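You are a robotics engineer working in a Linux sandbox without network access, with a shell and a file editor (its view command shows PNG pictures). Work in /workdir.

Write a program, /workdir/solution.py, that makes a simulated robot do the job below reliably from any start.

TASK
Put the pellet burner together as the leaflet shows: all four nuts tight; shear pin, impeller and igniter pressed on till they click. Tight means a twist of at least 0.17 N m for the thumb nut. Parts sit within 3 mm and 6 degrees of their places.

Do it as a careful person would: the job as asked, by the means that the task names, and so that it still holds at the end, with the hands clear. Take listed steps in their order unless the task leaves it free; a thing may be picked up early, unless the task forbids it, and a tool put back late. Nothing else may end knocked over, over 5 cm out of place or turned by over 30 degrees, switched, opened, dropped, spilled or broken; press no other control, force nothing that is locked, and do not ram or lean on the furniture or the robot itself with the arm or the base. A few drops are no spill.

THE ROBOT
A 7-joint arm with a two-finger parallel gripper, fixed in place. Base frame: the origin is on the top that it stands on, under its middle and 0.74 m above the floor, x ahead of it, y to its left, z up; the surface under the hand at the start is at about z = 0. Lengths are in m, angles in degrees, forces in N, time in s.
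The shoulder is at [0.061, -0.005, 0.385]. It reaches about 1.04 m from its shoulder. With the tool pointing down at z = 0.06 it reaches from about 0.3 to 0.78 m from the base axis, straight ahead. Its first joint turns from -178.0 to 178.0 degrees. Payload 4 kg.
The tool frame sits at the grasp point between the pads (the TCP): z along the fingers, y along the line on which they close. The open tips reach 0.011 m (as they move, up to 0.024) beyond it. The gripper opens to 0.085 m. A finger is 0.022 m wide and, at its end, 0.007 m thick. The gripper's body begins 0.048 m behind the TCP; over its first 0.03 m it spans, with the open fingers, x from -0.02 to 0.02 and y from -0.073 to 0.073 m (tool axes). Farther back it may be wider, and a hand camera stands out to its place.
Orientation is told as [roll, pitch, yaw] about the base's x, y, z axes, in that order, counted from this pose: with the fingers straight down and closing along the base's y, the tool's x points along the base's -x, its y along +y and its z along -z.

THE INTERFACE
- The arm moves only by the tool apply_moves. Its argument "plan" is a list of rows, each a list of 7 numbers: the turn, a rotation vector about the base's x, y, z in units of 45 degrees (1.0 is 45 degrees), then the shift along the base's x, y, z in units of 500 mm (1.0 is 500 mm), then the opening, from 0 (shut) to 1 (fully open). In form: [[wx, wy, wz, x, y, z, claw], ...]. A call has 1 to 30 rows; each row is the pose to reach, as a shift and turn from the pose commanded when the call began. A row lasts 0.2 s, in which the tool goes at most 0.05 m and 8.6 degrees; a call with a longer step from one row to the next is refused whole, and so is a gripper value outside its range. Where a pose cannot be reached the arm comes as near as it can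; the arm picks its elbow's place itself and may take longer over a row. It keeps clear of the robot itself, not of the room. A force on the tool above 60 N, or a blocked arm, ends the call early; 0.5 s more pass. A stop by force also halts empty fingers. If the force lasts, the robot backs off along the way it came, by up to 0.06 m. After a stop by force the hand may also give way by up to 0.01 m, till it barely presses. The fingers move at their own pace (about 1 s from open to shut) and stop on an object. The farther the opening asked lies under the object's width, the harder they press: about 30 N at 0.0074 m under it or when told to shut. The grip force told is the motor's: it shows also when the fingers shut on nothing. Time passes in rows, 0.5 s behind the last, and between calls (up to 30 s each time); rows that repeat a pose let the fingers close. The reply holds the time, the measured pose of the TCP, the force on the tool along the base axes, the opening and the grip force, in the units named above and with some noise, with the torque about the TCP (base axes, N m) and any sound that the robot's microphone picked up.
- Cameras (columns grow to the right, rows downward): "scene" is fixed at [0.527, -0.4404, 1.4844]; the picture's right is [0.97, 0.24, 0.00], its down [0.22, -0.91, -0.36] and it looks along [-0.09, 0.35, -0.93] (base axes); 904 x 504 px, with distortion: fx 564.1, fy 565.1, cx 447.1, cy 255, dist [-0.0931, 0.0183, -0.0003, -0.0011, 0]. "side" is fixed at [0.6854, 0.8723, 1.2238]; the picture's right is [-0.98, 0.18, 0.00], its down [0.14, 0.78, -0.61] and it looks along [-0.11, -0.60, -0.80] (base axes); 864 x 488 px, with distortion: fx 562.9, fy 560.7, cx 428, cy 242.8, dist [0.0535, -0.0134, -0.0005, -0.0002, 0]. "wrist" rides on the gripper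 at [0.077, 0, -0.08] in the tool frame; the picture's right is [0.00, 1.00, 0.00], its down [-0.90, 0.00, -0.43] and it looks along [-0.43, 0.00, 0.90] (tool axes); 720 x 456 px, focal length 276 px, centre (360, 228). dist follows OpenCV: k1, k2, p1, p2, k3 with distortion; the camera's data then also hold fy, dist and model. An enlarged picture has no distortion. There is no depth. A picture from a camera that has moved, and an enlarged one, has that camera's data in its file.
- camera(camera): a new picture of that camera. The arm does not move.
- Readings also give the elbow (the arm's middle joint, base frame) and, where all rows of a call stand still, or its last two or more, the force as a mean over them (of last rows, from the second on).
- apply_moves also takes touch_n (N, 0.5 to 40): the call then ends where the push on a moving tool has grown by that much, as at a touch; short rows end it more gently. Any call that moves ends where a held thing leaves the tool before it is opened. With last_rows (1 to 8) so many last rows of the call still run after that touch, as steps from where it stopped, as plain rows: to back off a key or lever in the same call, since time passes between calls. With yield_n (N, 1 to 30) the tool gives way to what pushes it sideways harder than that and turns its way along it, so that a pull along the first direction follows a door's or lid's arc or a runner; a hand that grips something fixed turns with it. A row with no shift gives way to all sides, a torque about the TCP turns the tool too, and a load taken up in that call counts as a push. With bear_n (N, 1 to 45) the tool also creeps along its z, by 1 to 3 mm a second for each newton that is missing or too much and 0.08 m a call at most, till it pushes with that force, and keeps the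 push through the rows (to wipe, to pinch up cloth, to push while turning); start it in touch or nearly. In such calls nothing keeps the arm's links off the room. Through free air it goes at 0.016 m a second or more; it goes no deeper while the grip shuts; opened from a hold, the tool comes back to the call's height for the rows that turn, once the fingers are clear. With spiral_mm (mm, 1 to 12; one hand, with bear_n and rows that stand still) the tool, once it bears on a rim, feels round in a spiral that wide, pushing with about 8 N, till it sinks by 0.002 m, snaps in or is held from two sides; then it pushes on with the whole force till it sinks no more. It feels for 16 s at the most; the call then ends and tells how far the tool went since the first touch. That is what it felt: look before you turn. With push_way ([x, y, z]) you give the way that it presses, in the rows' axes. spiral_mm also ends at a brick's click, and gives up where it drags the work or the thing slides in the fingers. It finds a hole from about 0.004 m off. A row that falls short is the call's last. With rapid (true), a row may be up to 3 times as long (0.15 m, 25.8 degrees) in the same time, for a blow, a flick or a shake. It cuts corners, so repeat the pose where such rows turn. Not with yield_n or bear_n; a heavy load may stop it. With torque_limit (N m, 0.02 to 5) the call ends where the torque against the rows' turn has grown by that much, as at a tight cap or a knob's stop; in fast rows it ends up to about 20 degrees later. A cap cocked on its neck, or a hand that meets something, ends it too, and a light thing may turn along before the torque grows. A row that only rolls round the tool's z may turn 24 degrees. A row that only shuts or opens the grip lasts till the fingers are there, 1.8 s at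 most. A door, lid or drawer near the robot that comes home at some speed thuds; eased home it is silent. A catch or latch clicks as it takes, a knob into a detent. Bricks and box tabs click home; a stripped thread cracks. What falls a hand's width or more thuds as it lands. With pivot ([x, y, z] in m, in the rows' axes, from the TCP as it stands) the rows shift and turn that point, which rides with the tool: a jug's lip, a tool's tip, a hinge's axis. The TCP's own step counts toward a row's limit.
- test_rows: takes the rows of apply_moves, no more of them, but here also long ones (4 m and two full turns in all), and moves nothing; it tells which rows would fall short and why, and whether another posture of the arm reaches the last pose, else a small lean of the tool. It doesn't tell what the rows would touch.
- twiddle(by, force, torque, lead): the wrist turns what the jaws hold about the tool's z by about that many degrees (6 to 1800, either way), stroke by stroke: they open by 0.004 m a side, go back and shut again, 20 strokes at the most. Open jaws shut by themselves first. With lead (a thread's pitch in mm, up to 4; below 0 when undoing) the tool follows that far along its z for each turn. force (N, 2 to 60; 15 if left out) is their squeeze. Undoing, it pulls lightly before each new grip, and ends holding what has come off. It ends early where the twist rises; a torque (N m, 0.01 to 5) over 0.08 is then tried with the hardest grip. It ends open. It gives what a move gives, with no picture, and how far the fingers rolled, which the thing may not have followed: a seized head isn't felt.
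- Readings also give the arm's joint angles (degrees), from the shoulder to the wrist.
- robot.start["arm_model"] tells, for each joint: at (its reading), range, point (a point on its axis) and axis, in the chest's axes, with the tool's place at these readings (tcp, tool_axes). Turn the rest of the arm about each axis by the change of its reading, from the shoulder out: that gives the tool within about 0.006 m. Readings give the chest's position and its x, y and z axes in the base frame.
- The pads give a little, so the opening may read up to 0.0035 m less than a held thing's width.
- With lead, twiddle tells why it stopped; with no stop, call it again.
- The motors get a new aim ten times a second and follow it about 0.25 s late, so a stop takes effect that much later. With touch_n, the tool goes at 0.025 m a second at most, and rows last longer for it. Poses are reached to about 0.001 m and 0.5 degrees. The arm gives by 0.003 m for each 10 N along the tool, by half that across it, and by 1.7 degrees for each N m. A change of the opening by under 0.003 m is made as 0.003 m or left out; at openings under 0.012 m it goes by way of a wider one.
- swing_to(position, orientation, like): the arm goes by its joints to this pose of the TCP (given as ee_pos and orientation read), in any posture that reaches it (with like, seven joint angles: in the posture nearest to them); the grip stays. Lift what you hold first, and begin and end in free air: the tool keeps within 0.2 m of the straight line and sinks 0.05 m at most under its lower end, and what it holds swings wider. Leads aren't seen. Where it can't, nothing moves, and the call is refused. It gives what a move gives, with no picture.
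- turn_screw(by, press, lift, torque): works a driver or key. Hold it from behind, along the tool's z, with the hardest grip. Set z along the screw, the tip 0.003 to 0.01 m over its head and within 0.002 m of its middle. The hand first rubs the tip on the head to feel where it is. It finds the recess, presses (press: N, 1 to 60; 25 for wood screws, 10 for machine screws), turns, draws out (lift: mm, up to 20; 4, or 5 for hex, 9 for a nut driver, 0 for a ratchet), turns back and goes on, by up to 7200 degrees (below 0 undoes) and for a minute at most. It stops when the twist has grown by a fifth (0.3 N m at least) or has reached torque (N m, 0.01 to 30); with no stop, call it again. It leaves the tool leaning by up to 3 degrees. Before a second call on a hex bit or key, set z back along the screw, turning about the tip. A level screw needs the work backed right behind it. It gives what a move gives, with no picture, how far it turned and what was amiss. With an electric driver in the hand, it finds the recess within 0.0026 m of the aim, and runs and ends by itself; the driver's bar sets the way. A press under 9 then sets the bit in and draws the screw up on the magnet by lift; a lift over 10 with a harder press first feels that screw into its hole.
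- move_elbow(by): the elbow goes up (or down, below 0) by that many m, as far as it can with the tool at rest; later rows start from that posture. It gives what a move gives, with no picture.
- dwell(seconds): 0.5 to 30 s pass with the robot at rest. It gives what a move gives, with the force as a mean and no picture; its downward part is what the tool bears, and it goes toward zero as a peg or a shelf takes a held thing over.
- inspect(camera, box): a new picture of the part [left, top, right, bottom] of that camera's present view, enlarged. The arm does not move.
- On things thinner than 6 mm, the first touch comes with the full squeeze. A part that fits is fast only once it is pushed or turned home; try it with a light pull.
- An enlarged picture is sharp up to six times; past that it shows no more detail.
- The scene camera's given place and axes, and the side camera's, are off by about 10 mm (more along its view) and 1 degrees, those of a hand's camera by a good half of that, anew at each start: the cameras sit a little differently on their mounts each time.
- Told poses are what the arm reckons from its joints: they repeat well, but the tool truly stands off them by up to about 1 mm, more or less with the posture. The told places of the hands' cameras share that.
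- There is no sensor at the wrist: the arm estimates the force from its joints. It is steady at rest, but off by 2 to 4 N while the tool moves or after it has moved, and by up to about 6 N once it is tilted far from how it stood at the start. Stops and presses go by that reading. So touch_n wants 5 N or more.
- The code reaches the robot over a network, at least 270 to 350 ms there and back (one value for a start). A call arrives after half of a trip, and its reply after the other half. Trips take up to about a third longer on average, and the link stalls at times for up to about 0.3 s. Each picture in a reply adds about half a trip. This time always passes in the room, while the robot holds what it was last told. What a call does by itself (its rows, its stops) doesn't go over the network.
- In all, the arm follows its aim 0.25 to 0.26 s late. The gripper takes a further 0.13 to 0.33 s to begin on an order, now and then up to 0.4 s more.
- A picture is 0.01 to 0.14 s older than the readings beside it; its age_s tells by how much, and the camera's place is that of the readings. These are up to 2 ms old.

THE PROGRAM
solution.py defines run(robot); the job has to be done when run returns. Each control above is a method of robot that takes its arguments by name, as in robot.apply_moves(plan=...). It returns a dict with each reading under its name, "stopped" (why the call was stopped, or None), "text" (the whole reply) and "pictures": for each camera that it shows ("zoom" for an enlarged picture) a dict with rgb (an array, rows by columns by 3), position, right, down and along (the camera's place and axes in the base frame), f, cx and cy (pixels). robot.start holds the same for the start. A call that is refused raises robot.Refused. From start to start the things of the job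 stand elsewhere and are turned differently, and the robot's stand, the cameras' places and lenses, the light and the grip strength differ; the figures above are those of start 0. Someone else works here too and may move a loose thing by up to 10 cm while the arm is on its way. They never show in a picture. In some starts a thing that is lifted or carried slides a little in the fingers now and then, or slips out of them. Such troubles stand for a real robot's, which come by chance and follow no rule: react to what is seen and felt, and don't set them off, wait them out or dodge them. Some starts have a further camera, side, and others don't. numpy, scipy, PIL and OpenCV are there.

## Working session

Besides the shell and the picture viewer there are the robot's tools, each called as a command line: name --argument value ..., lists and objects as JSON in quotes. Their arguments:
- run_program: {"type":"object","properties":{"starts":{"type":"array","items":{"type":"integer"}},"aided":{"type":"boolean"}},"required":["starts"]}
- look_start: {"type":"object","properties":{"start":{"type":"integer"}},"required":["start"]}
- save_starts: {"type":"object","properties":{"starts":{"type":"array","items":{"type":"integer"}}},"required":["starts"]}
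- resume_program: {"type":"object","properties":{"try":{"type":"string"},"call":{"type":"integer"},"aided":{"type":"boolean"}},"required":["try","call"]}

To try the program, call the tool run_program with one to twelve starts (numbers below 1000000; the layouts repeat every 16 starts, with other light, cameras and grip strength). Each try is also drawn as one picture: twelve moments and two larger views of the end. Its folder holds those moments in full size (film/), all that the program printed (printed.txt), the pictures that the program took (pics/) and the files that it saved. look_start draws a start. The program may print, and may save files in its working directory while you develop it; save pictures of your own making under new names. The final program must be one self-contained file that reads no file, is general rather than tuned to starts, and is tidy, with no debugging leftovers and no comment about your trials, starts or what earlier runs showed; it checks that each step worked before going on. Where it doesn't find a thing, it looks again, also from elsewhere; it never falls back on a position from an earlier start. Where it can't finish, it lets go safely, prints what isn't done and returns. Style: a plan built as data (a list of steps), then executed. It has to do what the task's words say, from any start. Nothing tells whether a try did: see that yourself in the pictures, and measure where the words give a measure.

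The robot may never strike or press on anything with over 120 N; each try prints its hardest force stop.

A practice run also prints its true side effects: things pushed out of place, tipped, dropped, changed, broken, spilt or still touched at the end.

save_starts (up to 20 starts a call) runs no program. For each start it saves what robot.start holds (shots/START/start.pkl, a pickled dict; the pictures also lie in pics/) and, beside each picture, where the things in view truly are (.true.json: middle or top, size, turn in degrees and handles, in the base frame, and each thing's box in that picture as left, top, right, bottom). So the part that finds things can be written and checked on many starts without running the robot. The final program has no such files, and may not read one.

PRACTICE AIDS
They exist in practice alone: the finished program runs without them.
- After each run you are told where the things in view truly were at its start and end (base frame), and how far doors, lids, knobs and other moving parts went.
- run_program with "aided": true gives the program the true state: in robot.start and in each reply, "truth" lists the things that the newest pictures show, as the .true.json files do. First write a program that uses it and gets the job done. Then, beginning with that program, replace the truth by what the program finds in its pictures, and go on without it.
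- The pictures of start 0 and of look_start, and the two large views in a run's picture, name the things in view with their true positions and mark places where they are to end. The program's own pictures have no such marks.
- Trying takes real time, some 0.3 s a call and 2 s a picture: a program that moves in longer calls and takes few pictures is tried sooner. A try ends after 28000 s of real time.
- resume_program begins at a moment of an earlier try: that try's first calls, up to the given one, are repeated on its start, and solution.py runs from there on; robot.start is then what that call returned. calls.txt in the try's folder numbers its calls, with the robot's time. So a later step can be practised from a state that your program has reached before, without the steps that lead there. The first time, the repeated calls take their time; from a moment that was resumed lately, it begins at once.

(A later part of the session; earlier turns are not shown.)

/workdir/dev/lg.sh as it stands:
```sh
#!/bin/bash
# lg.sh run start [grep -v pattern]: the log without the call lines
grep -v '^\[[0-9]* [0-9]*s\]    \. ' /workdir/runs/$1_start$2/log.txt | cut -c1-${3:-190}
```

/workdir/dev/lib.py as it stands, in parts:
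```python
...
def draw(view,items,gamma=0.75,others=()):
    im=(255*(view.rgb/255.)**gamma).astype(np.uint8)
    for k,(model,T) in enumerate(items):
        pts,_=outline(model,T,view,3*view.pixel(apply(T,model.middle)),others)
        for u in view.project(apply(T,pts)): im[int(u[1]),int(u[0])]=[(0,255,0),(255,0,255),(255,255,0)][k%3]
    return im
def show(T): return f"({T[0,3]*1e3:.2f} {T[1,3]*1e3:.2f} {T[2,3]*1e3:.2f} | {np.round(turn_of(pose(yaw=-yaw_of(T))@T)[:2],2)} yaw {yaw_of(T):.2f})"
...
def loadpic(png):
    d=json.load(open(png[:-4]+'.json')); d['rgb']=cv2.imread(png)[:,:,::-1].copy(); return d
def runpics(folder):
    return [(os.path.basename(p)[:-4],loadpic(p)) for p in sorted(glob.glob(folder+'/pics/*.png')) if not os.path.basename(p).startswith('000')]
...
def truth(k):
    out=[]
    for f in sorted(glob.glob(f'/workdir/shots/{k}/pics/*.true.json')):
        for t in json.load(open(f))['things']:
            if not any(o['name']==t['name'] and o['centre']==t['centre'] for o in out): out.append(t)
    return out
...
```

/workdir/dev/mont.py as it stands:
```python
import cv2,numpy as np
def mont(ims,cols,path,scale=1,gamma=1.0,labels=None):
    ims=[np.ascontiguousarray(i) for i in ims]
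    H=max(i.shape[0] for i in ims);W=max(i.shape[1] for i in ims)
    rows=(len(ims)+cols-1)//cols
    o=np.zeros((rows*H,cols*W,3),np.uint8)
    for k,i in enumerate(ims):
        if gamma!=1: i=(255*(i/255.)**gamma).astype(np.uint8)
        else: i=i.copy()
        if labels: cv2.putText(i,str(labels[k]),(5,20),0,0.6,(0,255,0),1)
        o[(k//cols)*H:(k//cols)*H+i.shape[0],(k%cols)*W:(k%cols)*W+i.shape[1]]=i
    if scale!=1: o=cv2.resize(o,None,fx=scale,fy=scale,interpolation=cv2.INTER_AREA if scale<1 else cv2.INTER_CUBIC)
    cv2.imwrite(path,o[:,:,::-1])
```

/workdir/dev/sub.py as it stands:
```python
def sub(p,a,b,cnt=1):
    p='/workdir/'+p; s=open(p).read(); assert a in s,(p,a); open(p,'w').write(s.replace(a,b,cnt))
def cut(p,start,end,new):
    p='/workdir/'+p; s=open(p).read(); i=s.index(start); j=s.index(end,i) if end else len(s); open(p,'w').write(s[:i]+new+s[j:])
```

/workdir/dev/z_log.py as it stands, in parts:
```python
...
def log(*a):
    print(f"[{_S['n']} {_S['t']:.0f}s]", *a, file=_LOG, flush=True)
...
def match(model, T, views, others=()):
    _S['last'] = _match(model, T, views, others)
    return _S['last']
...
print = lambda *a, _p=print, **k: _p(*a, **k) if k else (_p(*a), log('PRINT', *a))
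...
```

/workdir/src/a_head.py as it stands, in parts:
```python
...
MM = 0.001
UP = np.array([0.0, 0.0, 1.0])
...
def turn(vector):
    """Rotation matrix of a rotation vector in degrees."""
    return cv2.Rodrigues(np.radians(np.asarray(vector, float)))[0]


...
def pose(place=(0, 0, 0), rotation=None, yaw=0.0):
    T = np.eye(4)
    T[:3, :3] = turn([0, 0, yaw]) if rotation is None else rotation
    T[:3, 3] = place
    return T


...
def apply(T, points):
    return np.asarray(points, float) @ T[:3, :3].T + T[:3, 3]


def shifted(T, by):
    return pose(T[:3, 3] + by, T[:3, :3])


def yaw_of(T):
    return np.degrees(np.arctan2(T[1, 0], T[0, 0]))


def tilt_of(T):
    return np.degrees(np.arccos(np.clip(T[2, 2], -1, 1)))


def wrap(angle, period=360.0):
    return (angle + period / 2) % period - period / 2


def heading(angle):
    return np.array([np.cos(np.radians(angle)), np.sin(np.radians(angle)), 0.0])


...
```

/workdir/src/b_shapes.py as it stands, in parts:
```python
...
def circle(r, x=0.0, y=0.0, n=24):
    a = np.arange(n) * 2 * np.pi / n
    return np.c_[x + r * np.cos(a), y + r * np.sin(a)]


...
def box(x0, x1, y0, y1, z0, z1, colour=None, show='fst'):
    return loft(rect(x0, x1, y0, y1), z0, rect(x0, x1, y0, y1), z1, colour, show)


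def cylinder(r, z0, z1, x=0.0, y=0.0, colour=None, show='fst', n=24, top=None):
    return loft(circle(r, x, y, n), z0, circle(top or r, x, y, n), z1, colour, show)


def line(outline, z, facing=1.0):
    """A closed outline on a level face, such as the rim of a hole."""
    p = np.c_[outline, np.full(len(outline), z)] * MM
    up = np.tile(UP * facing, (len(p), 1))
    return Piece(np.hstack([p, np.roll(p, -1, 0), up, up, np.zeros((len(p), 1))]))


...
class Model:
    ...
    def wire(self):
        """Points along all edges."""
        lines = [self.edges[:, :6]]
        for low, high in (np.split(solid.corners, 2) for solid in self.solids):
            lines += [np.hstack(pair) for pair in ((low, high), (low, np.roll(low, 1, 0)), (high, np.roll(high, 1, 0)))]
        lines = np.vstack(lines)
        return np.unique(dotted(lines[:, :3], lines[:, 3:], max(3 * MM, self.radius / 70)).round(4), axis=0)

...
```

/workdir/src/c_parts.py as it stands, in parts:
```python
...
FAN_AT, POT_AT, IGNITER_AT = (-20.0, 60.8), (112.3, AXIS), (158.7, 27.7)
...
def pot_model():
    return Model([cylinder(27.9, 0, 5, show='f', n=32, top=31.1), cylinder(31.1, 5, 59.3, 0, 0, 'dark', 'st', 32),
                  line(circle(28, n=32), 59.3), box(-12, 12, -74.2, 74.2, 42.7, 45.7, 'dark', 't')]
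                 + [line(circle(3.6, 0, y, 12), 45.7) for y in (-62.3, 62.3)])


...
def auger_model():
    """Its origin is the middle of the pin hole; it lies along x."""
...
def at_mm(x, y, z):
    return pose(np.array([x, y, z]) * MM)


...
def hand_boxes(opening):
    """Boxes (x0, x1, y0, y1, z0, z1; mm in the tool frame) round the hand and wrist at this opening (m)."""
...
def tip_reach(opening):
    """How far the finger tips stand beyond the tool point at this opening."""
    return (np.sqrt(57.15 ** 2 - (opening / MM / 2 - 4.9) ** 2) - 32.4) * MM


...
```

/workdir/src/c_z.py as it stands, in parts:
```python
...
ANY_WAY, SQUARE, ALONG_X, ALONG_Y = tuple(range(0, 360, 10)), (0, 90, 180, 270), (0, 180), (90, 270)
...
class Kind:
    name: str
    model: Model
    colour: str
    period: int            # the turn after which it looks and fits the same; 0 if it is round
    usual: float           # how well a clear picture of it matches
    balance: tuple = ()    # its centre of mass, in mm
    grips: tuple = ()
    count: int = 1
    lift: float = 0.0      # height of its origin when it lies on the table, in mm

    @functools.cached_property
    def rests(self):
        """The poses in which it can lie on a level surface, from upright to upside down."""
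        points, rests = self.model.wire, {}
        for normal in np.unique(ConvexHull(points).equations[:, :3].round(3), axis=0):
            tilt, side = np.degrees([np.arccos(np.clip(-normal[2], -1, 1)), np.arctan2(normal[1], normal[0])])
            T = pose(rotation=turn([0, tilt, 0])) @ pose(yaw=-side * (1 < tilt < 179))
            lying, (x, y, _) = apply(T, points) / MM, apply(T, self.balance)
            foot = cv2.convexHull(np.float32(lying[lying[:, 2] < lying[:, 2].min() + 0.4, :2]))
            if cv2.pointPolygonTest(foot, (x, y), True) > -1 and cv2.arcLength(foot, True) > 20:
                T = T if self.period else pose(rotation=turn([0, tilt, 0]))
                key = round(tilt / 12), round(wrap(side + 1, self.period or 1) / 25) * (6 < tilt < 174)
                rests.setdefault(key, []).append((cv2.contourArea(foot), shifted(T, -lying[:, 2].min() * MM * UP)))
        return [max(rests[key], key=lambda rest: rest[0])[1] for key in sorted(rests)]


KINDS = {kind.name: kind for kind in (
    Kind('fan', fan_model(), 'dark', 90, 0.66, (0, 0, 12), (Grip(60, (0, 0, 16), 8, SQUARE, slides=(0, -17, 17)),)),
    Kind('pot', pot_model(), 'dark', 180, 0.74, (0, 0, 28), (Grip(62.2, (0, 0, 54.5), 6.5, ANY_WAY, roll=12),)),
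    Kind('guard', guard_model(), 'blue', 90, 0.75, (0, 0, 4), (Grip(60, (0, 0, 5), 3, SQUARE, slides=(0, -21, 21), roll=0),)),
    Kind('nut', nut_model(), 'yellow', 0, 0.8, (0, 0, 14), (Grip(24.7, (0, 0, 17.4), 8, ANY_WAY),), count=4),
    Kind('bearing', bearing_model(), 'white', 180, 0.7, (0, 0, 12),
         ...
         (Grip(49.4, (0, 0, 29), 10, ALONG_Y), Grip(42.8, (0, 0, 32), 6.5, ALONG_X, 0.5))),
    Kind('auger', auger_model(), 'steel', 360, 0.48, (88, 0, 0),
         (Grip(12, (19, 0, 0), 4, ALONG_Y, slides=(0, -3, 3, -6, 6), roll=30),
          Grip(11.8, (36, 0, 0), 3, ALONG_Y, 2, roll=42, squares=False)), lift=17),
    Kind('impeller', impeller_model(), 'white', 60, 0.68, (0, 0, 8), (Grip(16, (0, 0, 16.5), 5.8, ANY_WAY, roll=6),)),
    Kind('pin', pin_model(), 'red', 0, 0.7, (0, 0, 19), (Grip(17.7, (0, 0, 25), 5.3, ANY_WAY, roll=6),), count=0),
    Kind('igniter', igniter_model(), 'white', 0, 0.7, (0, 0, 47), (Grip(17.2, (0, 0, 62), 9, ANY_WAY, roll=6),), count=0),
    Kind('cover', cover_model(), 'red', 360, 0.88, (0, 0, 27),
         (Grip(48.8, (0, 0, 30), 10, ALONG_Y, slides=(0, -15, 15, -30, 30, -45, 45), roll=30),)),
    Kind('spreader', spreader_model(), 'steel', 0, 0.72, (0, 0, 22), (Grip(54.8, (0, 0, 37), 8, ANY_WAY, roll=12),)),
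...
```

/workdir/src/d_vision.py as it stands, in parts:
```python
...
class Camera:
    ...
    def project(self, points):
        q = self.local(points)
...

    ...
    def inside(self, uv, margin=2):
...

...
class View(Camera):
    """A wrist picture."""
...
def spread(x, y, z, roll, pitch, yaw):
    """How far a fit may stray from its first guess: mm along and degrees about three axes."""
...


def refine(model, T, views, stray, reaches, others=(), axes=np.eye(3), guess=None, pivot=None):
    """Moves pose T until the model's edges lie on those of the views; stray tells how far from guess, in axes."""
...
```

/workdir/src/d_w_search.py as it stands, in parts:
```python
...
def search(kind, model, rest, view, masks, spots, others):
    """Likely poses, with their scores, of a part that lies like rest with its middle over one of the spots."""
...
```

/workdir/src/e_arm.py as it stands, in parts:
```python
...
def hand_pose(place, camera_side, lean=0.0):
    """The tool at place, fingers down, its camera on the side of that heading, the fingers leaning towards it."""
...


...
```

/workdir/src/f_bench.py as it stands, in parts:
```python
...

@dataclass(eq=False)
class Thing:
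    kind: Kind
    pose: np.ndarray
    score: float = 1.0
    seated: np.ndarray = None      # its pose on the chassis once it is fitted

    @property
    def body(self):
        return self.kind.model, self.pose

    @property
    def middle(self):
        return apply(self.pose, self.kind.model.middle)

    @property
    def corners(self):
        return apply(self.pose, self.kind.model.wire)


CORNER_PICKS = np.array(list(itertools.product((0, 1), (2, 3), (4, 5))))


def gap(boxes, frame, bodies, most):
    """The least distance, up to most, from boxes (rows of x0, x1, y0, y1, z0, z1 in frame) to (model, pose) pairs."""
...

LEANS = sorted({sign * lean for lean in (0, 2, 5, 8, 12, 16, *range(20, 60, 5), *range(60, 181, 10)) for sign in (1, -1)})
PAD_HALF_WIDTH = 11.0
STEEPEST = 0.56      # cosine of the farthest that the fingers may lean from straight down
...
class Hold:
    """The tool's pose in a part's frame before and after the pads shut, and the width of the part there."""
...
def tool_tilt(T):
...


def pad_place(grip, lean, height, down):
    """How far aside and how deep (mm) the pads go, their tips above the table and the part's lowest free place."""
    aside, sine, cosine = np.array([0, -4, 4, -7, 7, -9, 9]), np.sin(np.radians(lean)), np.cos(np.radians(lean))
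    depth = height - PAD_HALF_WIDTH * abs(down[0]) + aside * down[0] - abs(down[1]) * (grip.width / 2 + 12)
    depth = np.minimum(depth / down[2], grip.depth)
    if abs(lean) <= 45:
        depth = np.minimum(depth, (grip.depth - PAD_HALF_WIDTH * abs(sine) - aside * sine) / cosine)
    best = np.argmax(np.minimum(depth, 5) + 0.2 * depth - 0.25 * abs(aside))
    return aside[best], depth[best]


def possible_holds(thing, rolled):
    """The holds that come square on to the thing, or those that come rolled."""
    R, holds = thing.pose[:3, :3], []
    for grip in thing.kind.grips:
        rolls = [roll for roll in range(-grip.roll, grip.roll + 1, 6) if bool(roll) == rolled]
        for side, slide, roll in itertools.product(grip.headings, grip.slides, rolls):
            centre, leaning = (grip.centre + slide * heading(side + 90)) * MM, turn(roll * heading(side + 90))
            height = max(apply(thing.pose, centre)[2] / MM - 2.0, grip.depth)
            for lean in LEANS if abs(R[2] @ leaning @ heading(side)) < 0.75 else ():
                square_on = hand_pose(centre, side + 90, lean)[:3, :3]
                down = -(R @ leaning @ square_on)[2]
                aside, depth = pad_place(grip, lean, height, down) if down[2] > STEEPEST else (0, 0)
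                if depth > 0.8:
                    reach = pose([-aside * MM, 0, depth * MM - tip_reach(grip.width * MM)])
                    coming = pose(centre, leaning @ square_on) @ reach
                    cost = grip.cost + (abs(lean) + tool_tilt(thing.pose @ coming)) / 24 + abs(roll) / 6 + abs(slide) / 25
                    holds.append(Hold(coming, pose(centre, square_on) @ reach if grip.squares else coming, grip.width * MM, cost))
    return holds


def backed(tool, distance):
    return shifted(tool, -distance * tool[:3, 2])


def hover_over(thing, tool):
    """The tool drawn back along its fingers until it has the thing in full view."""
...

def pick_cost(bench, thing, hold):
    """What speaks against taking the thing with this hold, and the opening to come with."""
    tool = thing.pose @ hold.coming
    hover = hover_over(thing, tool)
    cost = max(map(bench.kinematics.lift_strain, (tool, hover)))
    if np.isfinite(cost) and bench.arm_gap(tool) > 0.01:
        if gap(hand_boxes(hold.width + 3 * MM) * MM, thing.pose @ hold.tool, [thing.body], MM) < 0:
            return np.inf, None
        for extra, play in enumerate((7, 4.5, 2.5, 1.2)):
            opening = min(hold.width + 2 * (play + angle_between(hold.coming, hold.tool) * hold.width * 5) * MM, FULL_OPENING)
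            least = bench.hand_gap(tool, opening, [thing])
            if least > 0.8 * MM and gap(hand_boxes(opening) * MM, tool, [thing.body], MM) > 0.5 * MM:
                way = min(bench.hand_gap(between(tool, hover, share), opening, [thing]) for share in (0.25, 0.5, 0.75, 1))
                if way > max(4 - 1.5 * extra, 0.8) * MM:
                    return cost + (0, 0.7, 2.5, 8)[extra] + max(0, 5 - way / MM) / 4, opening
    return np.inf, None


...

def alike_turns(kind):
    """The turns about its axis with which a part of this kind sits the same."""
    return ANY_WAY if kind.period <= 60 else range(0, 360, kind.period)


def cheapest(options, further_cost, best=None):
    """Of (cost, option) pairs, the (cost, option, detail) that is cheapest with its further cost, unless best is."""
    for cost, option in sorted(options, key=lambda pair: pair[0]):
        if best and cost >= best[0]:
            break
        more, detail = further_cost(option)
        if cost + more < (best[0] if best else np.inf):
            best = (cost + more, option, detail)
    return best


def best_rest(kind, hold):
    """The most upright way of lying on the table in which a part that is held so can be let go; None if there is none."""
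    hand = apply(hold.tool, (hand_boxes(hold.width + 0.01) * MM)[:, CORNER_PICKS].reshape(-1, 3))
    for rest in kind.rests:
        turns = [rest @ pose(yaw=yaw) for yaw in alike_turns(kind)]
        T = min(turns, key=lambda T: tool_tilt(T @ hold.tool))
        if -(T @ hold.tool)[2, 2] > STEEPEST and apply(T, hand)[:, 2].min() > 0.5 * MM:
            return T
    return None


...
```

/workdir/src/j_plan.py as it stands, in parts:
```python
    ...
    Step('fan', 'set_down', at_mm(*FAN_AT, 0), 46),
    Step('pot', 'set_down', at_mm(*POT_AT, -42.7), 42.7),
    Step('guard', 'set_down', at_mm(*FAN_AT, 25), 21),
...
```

View /tmp/m.png

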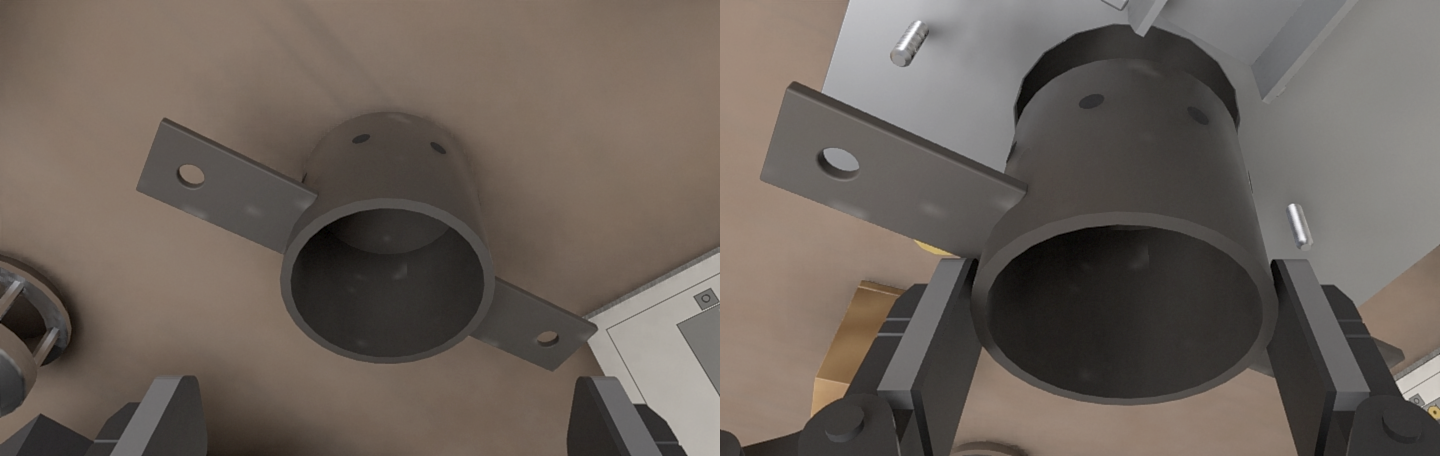

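```bash
cd /workdir/dev; grep -m1 set_up ../runs/011_start10/log.txt; cat > /tmp/t.py <<'E'
import sys; sys.path.insert(0,'/workdir/dev')
from lib import *
l=[x for x in open('/workdir/runs/011_start10/log.txt') if 'set_up' in x][0]
m=re.findall(r'\[([^\]]*)\]',l)[1:]; mount=pose(np.array(m[0].split(),float)*MM,turn(np.array(m[1].split(),float)))
t=[t for t in truth(10) if t['name']=='fire pot'][0]; print(t['centre'],t['yaw'])
def pm(show,both):
    return Model([cylinder(27.9, 0, 5, show='f', n=32, top=31.1), cylinder(31.1, 5, 59.3, 0, 0, 'dark', 'st', 32),
                  line(circle(28, n=32), 59.3), box(-12, 12, -74.2, 74.2, 42.7, 45.7, 'dark', show)]
                 + [line(circle(3.6, 0, y, 12), 45.7) for y in (-62.3, 62.3)])
v=View(loadpic('/workdir/runs/011_start10/pics/072_zoom.png'),mount,0.076)
ims=[]
for show_ in ('t','ft'):
  M=pm(show_,0)
  for dy in (-2,0,2):
    T=pose([*t['centre'][:2],0],yaw=t['yaw']+dy)
    T=refine(M,T,[v],spread(3,3,.4,.4,.4,4),(3,2,1.5,1,1)); print(show_,dy,show(T),match(M,T,[v]))
  ims.append(cv2.resize(draw(v,[(M,T)])[90:400,110:620],None,fx=1.4,fy=1.4))
mont(ims,2,'/tmp/m.png')
E
python /tmp/t.py
```

```text
[12 34s] set_up (520.0 301.6 60.0 | [0. 0.] 180.0) mount [ 0.6  -1.91 -6.53] [ 0.13 -0.18 -0.08] cpu 4Traceback (most recent call last):
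  File "/tmp/t.py", line 4, in <module>
    m=re.findall(r'\[([^\]]*)\]',l)[1:]; mount=pose(np.array(m[0].split(),float)*MM,turn(np.array(m[1].split(),float)))
                                               ~~~~^^^^^^^^^^^^^^^^^^^^^^^^^^^^^^^^^^^^^^^^^^^^^^^^^^^^^^^^^^^^^^^^^^^^
  File "/workdir/src/a_head.py", line 40, in pose
    T[:3, 3] = place
    ~^^^^^^^
ValueError: could not broadcast input array from shape (2,) into shape (3,)
```

```bash
cd /workdir/dev; cat >> lib.py <<'E'
def runmount(run):
    l=[x for x in open(f'/workdir/runs/{run}/log.txt') if 'set_up' in x][0]
    m=re.findall(r'\[([^\]]*)\]',l.split('mount')[1]); c=re.search(r'\((\S+) (\S+) \S+ \| \[.*?\] (\S+)\)',l).groups()
    return pose(np.array(m[0].split(),float)*MM,turn(np.array(m[1].split(),float))),pose([float(c[0])*MM,float(c[1])*MM,0.06],yaw=float(c[2]))
E
sed -i "3,4d" /tmp/t.py; sed -i "2a mount=runmount('011_start10')[0]" /tmp/t.py; python /tmp/t.py
```

```text
[0.235, 0.177, 0.03] -160.0
t -2 (234.86 177.10 0.11 | [-0.17  0.15] yaw -160.62) (np.float64(0.7450422816739297), np.float64(1.0))
t 0 (234.86 177.10 0.11 | [-0.17  0.15] yaw -160.62) (np.float64(0.7448338830410454), np.float64(1.0))
t 2 (234.74 177.08 0.07 | [-0.21  0.07] yaw -159.20) (np.float64(0.7163059763171818), np.float64(1.0))
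ft -2 (234.85 177.11 0.11 | [-0.19  0.15] yaw -160.63) (np.float64(0.6793859430603532), np.float64(1.0))
ft 0 (234.75 177.05 0.07 | [-0.18  0.08] yaw -159.10) (np.float64(0.6688293588122768), np.float64(1.0))
ft 2 (234.77 177.05 0.07 | [-0.17  0.09] yaw -159.06) (np.float64(0.6721055992242835), np.float64(1.0))
```

View /tmp/m.png

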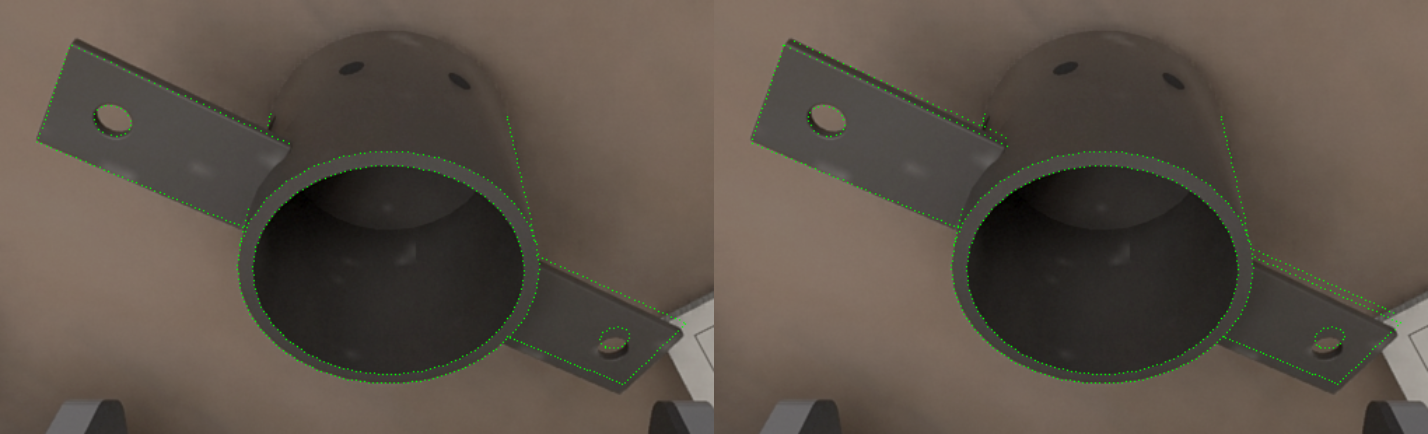

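```bash
cd /workdir/dev; for k in 0 1 4 8 10; do dev=1; ./lg.sh 011 $k 150 | awk '/== pot/{p=1} /== guard/{p=0} p' | grep -E "lower|seated" | tail -2; done; cat > /tmp/t.py <<'E'
import sys; sys.path.insert(0,'/workdir/dev')
from lib import *
def pm(z,x=0,w=12,th=3):
    return Model([cylinder(27.9, 0, 5, show='f', n=32, top=31.1), cylinder(31.1, 5, 59.3, 0, 0, 'dark', 'st', 32),
                  line(circle(28, n=32), 59.3), box(x-w, x+w, -74.2, 74.2, z, z+th, 'dark', 'ft')]
                 + [line(circle(3.6, x, y, 12), z+th) for y in (-62.3, 62.3)])
for k in (0,1,4,8,10):
  run=f'011_start{k}'; mount=runmount(run)[0]
  t=[t for t in truth(k) if t['name']=='fire pot'][0]
  T0=pose([*t['centre'][:2],0],yaw=t['yaw'])
  for n,p in runpics('/workdir/runs/'+run):
    if 'zoom' in n and int(n[:3])>45 and np.linalg.norm(np.array(p['position'][:2])-t['centre'][:2])<0.13 and p['position'][2]<0.25:
      v=View(p,mount,0.076)
      if not v.inside(v.project(np.array(t['centre']))): continue
      res=[]
      for z in (41.7,42.7,43.7,44.7,45.7,46.7):
        M=pm(z); T=refine(M,T0,[v],spread(3,3,.4,.4,.4,4),(3,2,1.5,1,1)); res.append(f"{match(M,T,[v])[0]:.2f}/{wrap(yaw_of(T)-t['yaw'],180):.1f}")
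      print(k,n,t['size'],res); break
E
python /tmp/t.py
```

```text
[82 169s] lower to -2.5 () -> -1.8 off [-0.37  0.05] 
[85 172s] seated pot (112.0 -17.5 -42.7 | [ 0.1 -0. ] 179.9) d[0.15 0.22 0.  ] r[-0.    0.   -0.14] vs-truth [0.11 0.75 2.12] yaw -0 tilt 0
[90 182s] lower to -2.5 () -> -1.6 off [-0.03 -0.53] 
[93 185s] seated pot (112.8 -17.3 -42.7 | [0. 0.] -179.7) d[ 0.21 -0.53  0.  ] r[0.   0.   0.26] vs-truth [ 0.49 -0.66  2.14] yaw 0 tilt 0
[112 230s] lower to -2.5 () -> -1.8 off [ 0.5  -1.05] 
[115 233s] seated pot (113.4 -16.9 -42.7 | [ 0. -0.] 179.6) d[ 0.62 -1.09  0.  ] r[-0.    0.   -0.37] vs-truth [-0.24  0.16  2.25] yaw -0 tilt 0
[139 257s] lower to -2.5 () -> -1.7 off [-0.14  0.06] 
[142 260s] seated pot (112.8 -17.4 -42.7 | [-0. -0.] -179.6) d[ 0.06 -0.47 -0.  ] r[-0.   -0.    0.36] vs-truth [ 0.45 -0.63  2.38] yaw 1 tilt 0
[205 383s] lower to -2.5 () -> -1.3 off [0.24 0.05] 
[208 385s] seated pot (111.9 -17.8 -42.7 | [-0.1 -0. ] -1.2) d[0.43 0.31 0.  ] r[-0.   -0.   -1.18] vs-truth [ 0.13 -0.59  1.79] yaw -0 tilt 0
0 089_zoom [0.062, 0.148, 0.059] ['0.60/-0.7', '0.65/-1.5', '0.75/-1.0', '0.86/-0.4', '0.82/-0.2', '0.67/-0.3']
1 087_zoom [0.062, 0.148, 0.059] ['0.04/1.0', '0.04/0.7', '0.04/0.0', '0.04/0.6', '0.04/1.3', '0.04/1.5']
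4 124_zoom [0.062, 0.148, 0.059] ['0.60/0.1', '0.65/0.9', '0.75/0.3', '0.83/-0.3', '0.84/-0.4', '0.65/-0.5']
8 135_zoom [0.062, 0.148, 0.059] ['0.63/0.2', '0.70/0.9', '0.77/0.5', '0.88/-0.1', '0.84/-0.1', '0.72/-0.2']
10 072_zoom [0.062, 0.148, 0.059] ['0.60/-0.0', '0.67/0.9', '0.74/0.3', '0.86/-0.5', '0.80/-0.7', '0.59/-0.8']
```

```bash
cd /workdir/dev; for k in 0 1 4 8 10; do ./lg.sh 011 $k 170 | awk '/lower/{l=$0} /seated/{sub(/.*-> /,"",l); print $4,l,$0}' | sed -E 's/\[[0-9]+ [0-9]+s\] seated [a-z]+//; s/d\[.*vs-truth/vs/' | grep -v -E "pot|pin"; done | sort | cut -c1-130; python - <<'E'
import sys; sys.path.insert(0,'/workdir/dev')
from lib import *
print({t['name']:t['size'] for t in truth(0)})
E
```

```text
auger 10.4 off [-0.27 -0.27]   (-104.3 -17.3 18.2 | [-0.1  0.1] 0.4) vs [-0.99  0.01  0.24] yaw -0 tilt 0
auger 9.8 off [ 0.5  -0.25]   (-103.3 -18.1 18.2 | [-0.1 -0. ] 0.3) vs [-0.46 -0.79  0.19] yaw 0 tilt 0
bearing -0.1 off [-0.14 -0.06]   (-63.8 -17.2 -0.0 | [ 0.1 -0. ] -180.0) vs [-2.19 -0.27  0.41] yaw 0 tilt 0
bearing 0.1 off [0.38 0.42]   (-64.3 -17.4 -0.0 | [-0.1 -0. ] 0.1) vs [ 0.27 -1.18  0.16] yaw -0 tilt 0
bearing 0.2 off [-0.26  0.38]   (-63.8 -18.1 -0.0 | [ 0. -0.] 0.2) vs [-0.11 -0.98  0.22] yaw 0 tilt 0
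bearing 0.4 off [ 0.08 -0.12]   (-63.8 -17.2 -0.0 | [-0.1 -0.1] 0.0) vs [ 0.84  0.09 -0.21] yaw 0 tilt 0
bearing 0.5 off [0.14 0.49]   (-64.0 -17.3 0.0 | [ 0.1 -0.1] -179.9) vs [-0.31  1.14 -0.31] yaw 0 tilt 0
fan 0.0 off [0.08 0.24]   (-20.1 61.3 -0.0 | [-0.  0.] 90.1) vs [ 0.96  0.54 -0.27] yaw 0 tilt 0
fan 0.5 off [-0.03  0.35]   (-20.2 61.0 -0.0 | [0. 0.] 90.0) vs [-1.09  0.13 -0.09] yaw 0 tilt 0
fan 0.6 off [0.13 0.97]   (-19.6 60.8 -0.0 | [-0. -0.] -89.6) vs [ 0.24 -1.67 -0.44] yaw 0 tilt 0
fan 0.7 off [ 0.85 -0.19]   (-20.8 61.5 0.0 | [0.  0.1] 90.1) vs [-0.64  1.06  0.02] yaw 0 tilt 0
fan 0.7 off [-0.11 -0.47]   (-19.4 60.5 -0.0 | [0.1 0. ] 89.8) vs [-0.04 -0.01  0.2 ] yaw -0 tilt 0
guard 0.1 off [0.08 0.52]   (-21.0 60.7 25.0 | [-0.   0.1] 89.8) vs [-0.13 -0.2  -0.24] yaw -0 tilt 0
guard 0.5 off [0.08 0.02]   (-20.1 60.9 25.0 | [0.1 0.1] 90.1) vs [-0.5   0.9  -0.26] yaw 0 tilt 0
guard 0.7 off [ 0.66 -0.13]   (-20.1 61.4 25.0 | [-0.   0.1] 90.1) vs [ 1.39  0.13 -0.34] yaw 0 tilt 0
guard 0.7 off [-0.33  0.16]   (-19.8 60.9 25.0 | [0.  0.1] 89.8) vs [-1.1  -0.06 -0.06] yaw -0 tilt 0
guard 1.2 off [-0.71  0.39]   (-20.7 60.2 25.0 | [ 0. -0.] 90.1) vs [ 0.19  0.5  -0.49] yaw 0 tilt 0
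impeller 2.2 off [0.44 0.26]   (-146.3 -11.2 62.2 | [ 0.1 -0. ] 160.5) vs [-0.62  0.46 -1.54] yaw 1 tilt 0
impeller 2.5 off [ 0.09 -0.12]   (-145.9 -12.2 62.4 | [0.1 0.1] 160.7) vs [-0.83 -0.33 -1.75] yaw -0 tilt 0
motor 0.5 off [0.28 0.17]   (-146.2 -17.6 -0.0 | [-0.1 -0.1] 0.4) vs [ 1.81  1.79 -0.16] yaw 0 tilt 0
motor 0.7 off [-0.59  0.32]   (-145.2 -18.3 0.0 | [-0.1 -0. ] -0.4) vs [-0.35 -0.5  -0.09] yaw -1 tilt 0
motor 1.0 off [0.43 0.38]   (-146.4 -17.8 0.0 | [-0.1  0.1] 0.5) vs [ 0.12  0.65 -0.07] yaw 1 tilt 0
motor 1.4 off [-0.34  0.03]   (-145.1 -17.2 0.0 | [ 0. -0.] 0.4) vs [ 0.68 -0.8   0.42] yaw 0 tilt 0
motor 1.5 off [ 0.49 -0.02]   (-145.4 -16.8 -0.0 | [-0.1  0. ] 0.4) vs [-0.47 -0.39 -0.08] yaw 0 tilt 0
{'fire pot': [0.062, 0.148, 0.059], 'flame spreader': [0.062, 0.062, 0.046], 'combustion fan': [0.06, 0.06, 0.025], 'fan guard': [0.06, 0.06, 0.008], 'auger motor': [0.078, 0.092, 0.074], 'nylon bearing': [0.012, 0.03, 0.028], 'auger': [0.187, 0.028, 0.028], 'auger cover': [0.124, 0.049, 0.047], 'pellet funnel': [0.052, 0.052, 0.046], 'thumb nut': [0.025, 0.025, 0.023], 'igniter rod': [0.017, 0.017, 0.076], 'cooling impeller': [0.052, 0.051, 0.022], 'shear pin': [0.018, 0.018, 0.031]}
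```

```bash
cd /workdir/dev; cat > /tmp/e.py <<'E'
from sub import *
sub('src/c_parts.py',"box(-12, 12, -74.2, 74.2, 42.7, 45.7, 'dark', 't')]","box(-12, 12, -74.2, 74.2, 45, 48, 'dark', 'ft')]")
sub('src/c_parts.py',"0, y, 12), 45.7)","0, y, 12), 48)")
sub('src/j_plan.py',"at_mm(*POT_AT, -42.7), 42.7)","at_mm(*POT_AT, -45), 45)")
cut('src/c_z.py',"@dataclass\nclass Grip","@dataclass(eq=False)\nclass Kind",'''@dataclass
class Grip:
    """Pads that close to width along one of the headings, on centre, their tips depth below it (mm, part's frame)."""
    width: float
    centre: tuple
    depth: float
    headings: tuple
    cost: float = 0.0
    slides: tuple = (0,)           # other places for the pads along the faces
    roll: int = 18                 # how far the hand may come leaning over one finger
    lean: int = 180                # how far it may lean about the line between the pads
    span: float = 0.0              # how much of the part's length the pads have to cover
    frames: tuple = (np.eye(4),)   # the places on the part at which all this holds


def auger_grips():
    """By its square end, or across two flights wherever they are uppermost."""
    along_flight = tuple(pose([angle / 15 * MM, 0, 0], turn([angle, 0, 0])) for angle in range(-270, 90, 10))
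    faces = (np.eye(4), pose(rotation=turn([90, 0, 0])))
    return (Grip(12, (19, 0, 0), 4, ALONG_Y, slides=(0, -3, 3, -6, 6), roll=6, span=20, frames=faces),
            Grip(26, (95, 0, 10.4), 3.6, (20, 200), 1, roll=6, lean=0, frames=along_flight))


''')
sub('src/c_z.py',"""    count: int = 1
    lift: float = 0.0      # height of its origin when it lies on the table, in mm
""","""    count: int = 1
    rolls: bool = False    # whether it may lie rolled about its length, and fits upside down too

    @functools.cached_property
    def alike(self):
        \"\"\"The turns with which it sits in its place as well.\"\"\"
        yaws = ANY_WAY if self.period <= 60 else range(0, 360, self.period)
        return [pose(yaw=yaw) for yaw in yaws] + [pose(rotation=turn([180, 0, 0]))] * self.rolls
""")
sub('src/c_z.py',"""        points, rests = self.model.wire, {}
""","""        if self.rolls or not self.grips:
            return [shifted(np.eye(4), -self.model.wire[:, 2].min() * UP)]
        points, rests = self.model.wire, {}
""")
cut('src/c_z.py',"    Kind('auger'","    Kind('impeller'","    Kind('auger', auger_model(), 'steel', 360, 0.48, (88, 0, 0), auger_grips(), rolls=True),\n")
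sub('src/c_z.py',"roll=6),), count=0)","roll=6),))",2)
sub('src/c_z.py',"'dark', 180, 0.74","'dark', 180, 0.8")
sub('src/c_z.py',"(Grip(48.8, (0, 0, 30), 10, ALONG_Y, slides=(0, -15, 15, -30, 30, -45, 45), roll=30),)),","(Grip(48.8, (0, 0, 30), 10, ALONG_Y, slides=(0, -15, 15, -30, 30, -45, 45)),\n          Grip(31.8, (-34.2, 0, 44), 3.7, ALONG_X, 1.5, roll=6))),")

cut('src/f_bench.py',"def pad_place","def backed",'''def pad_place(grip, lean, height, down):
    """How far aside and how deep (mm) the pads go, their tips above the ground and the part's lowest free place."""
    aside, sine, cosine = np.array([0, -4, 4, -7, 7, -9, 9]), np.sin(np.radians(lean)), np.cos(np.radians(lean))
    needed = grip.span * abs(sine)
    depth = height - PAD_HALF_WIDTH * abs(down[0]) + aside * down[0] - abs(down[1]) * (grip.width / 2 + 12)
    depth = np.minimum(depth / down[2], max(grip.depth, needed))
    if abs(lean) <= 45 or grip.span:
        corner = PAD_HALF_WIDTH * abs(sine) + aside * sine
        depth = np.minimum(depth, (max(grip.depth, needed) - corner) / max(abs(cosine), 0.1))
        depth[depth * abs(cosine) + corner < needed - 1] = 0
    best = np.argmax(np.minimum(depth, 5) + 0.2 * depth - 0.25 * abs(aside))
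    return aside[best], depth[best]


def possible_holds(thing, rolled):
    """The holds that come square on to the thing, or those that come rolled."""
    ground, holds = thing.corners[:, 2].min(), []
    for grip in thing.kind.grips:
        rolls = [roll for roll in range(-grip.roll, grip.roll + 1, 6) if bool(roll) == rolled]
        for frame, side, slide, roll in itertools.product(grip.frames, grip.headings, grip.slides, rolls):
            centre, leaning = (grip.centre + slide * heading(side + 90)) * MM, turn(roll * heading(side + 90))
            upward = (thing.pose @ frame)[2, :3] @ leaning
            height = max((apply(thing.pose @ frame, centre)[2] - ground) / MM - 2.0, grip.depth)
            for lean in LEANS[abs(LEANS) <= grip.lean] if abs(upward @ heading(side)) < 0.75 else ():
                square_on = hand_pose(centre, side + 90, lean)[:3, :3]
                down = -upward @ square_on
                aside, depth = pad_place(grip, lean, height, down) if down[2] > STEEPEST else (0, 0)
                if depth > 0.8:
                    reach = pose([-aside * MM, 0, depth * MM - tip_reach(grip.width * MM)])
                    coming, tool = (frame @ pose(centre, R) @ reach for R in (leaning @ square_on, square_on))
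                    cost = (min(abs(lean), 180 - abs(lean)) + tool_tilt(thing.pose @ coming)) / 24 + abs(roll) / 6
                    holds.append(Hold(coming, tool, grip.width * MM, grip.cost + cost + abs(slide) / 25))
    return holds


''')
sub('src/f_bench.py',"LEANS = sorted({sign * lean for lean in (0, 2, 5, 8, 12, 16, *range(20, 60, 5), *range(60, 181, 10)) for sign in (1, -1)})",
"LEANS = np.unique(np.outer([1, -1], [0, 2, 5, 8, 12, 16, *range(20, 60, 5), *range(60, 181, 10)]))")
sub('src/f_bench.py',"def pick_cost(bench, thing, hold):\n    \"\"\"What speaks against taking the thing with this hold, and the opening to come with.\"\"\"",
"def pick_cost(bench, thing, hold, margin=0.8 * MM):\n    \"\"\"What speaks against taking the thing with this hold, and the opening to come with.\"\"\"")
sub('src/f_bench.py',"[thing.body], MM) < 0:","[thing.body], MM) < margin - MM:")
sub('src/f_bench.py',"if least > 0.8 * MM and gap(hand_boxes(opening) * MM, tool, [thing.body], MM) > 0.5 * MM:","if least > margin and gap(hand_boxes(opening) * MM, tool, [thing.body], MM) > margin - 0.3 * MM:")
sub('src/f_bench.py',"if way > max(4 - 1.5 * extra, 0.8) * MM:","if way > margin + max(3.2 - 1.5 * extra, 0) * MM:")
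cut('src/f_bench.py',"def alike_turns","def cheapest","")
sub('src/f_bench.py',"""        turns = [rest @ pose(yaw=yaw) for yaw in alike_turns(kind)]
        T = min(turns, key=lambda T: tool_tilt(T @ hold.tool))
        if -(T @ hold.tool)[2, 2] > STEEPEST and apply(T, hand)[:, 2].min() > 0.5 * MM:
            return T
""","""        T = min((rest @ alike for alike in kind.alike), key=lambda T: tool_tilt(T @ hold.tool))
        if -(T @ hold.tool)[2, 2] > STEEPEST and apply(T, hand)[:, 2].min() > 0.5 * MM:
            return T
""")
E
python /tmp/e.py; python - <<'E'
import sys; sys.path.insert(0,'/workdir/dev')
from lib import *
for k in KINDS.values(): print(k.name,[(round(tilt_of(T))) for T in k.rests])
E
```

```text
fan [0, 90, 180]
pot [0, 45, 49, 45, 55, 57, 55, 90, 90, 90, 136, 136, 180]
guard [0, 90, 180]
nut [0, 65, 90, 180]
bearing [0, 90, 90, 180]
motor [0, 91, 114, 110, 114, 114, 132, 136, 144, 145, 146]
auger [10, 10, 27, 27, 45, 45, 63, 63, 80, 89, 80, 90, 100, 90, 100, 117, 117, 135, 135, 153, 153, 170, 170]
impeller [0, 142, 147, 147, 180]
pin [71, 90, 180]
igniter [0, 85, 180]
cover [0, 90, 90, 90, 90, 175]
spreader [0, 60, 97, 180]
funnel [0, 64, 180]Traceback (most recent call last):
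  File "/tmp/e.py", line 1, in <module>
    from sub import *
ModuleNotFoundError: No module named 'sub'
Traceback (most recent call last):
  File "<stdin>", line 3, in <module>
  File "/workdir/src/c_z.py", line 38, in rests
    lying, (x, y, _) = apply(T, points) / MM, apply(T, self.balance)
                                              ~~~~~^^^^^^^^^^^^^^^^^
  File "/workdir/src/a_head.py", line 49, in apply
    return np.asarray(points, float) @ T[:3, :3].T + T[:3, 3]
           ~~~~~~~~~~~~~~~~~~~~~~~~~~^~~~~~~~~~~~~
ValueError: matmul: Input operand 1 has a mismatch in its core dimension 0, with gufunc signature (n?,k),(k,m?)->(n?,m?) (size 3 is different from 0)
```

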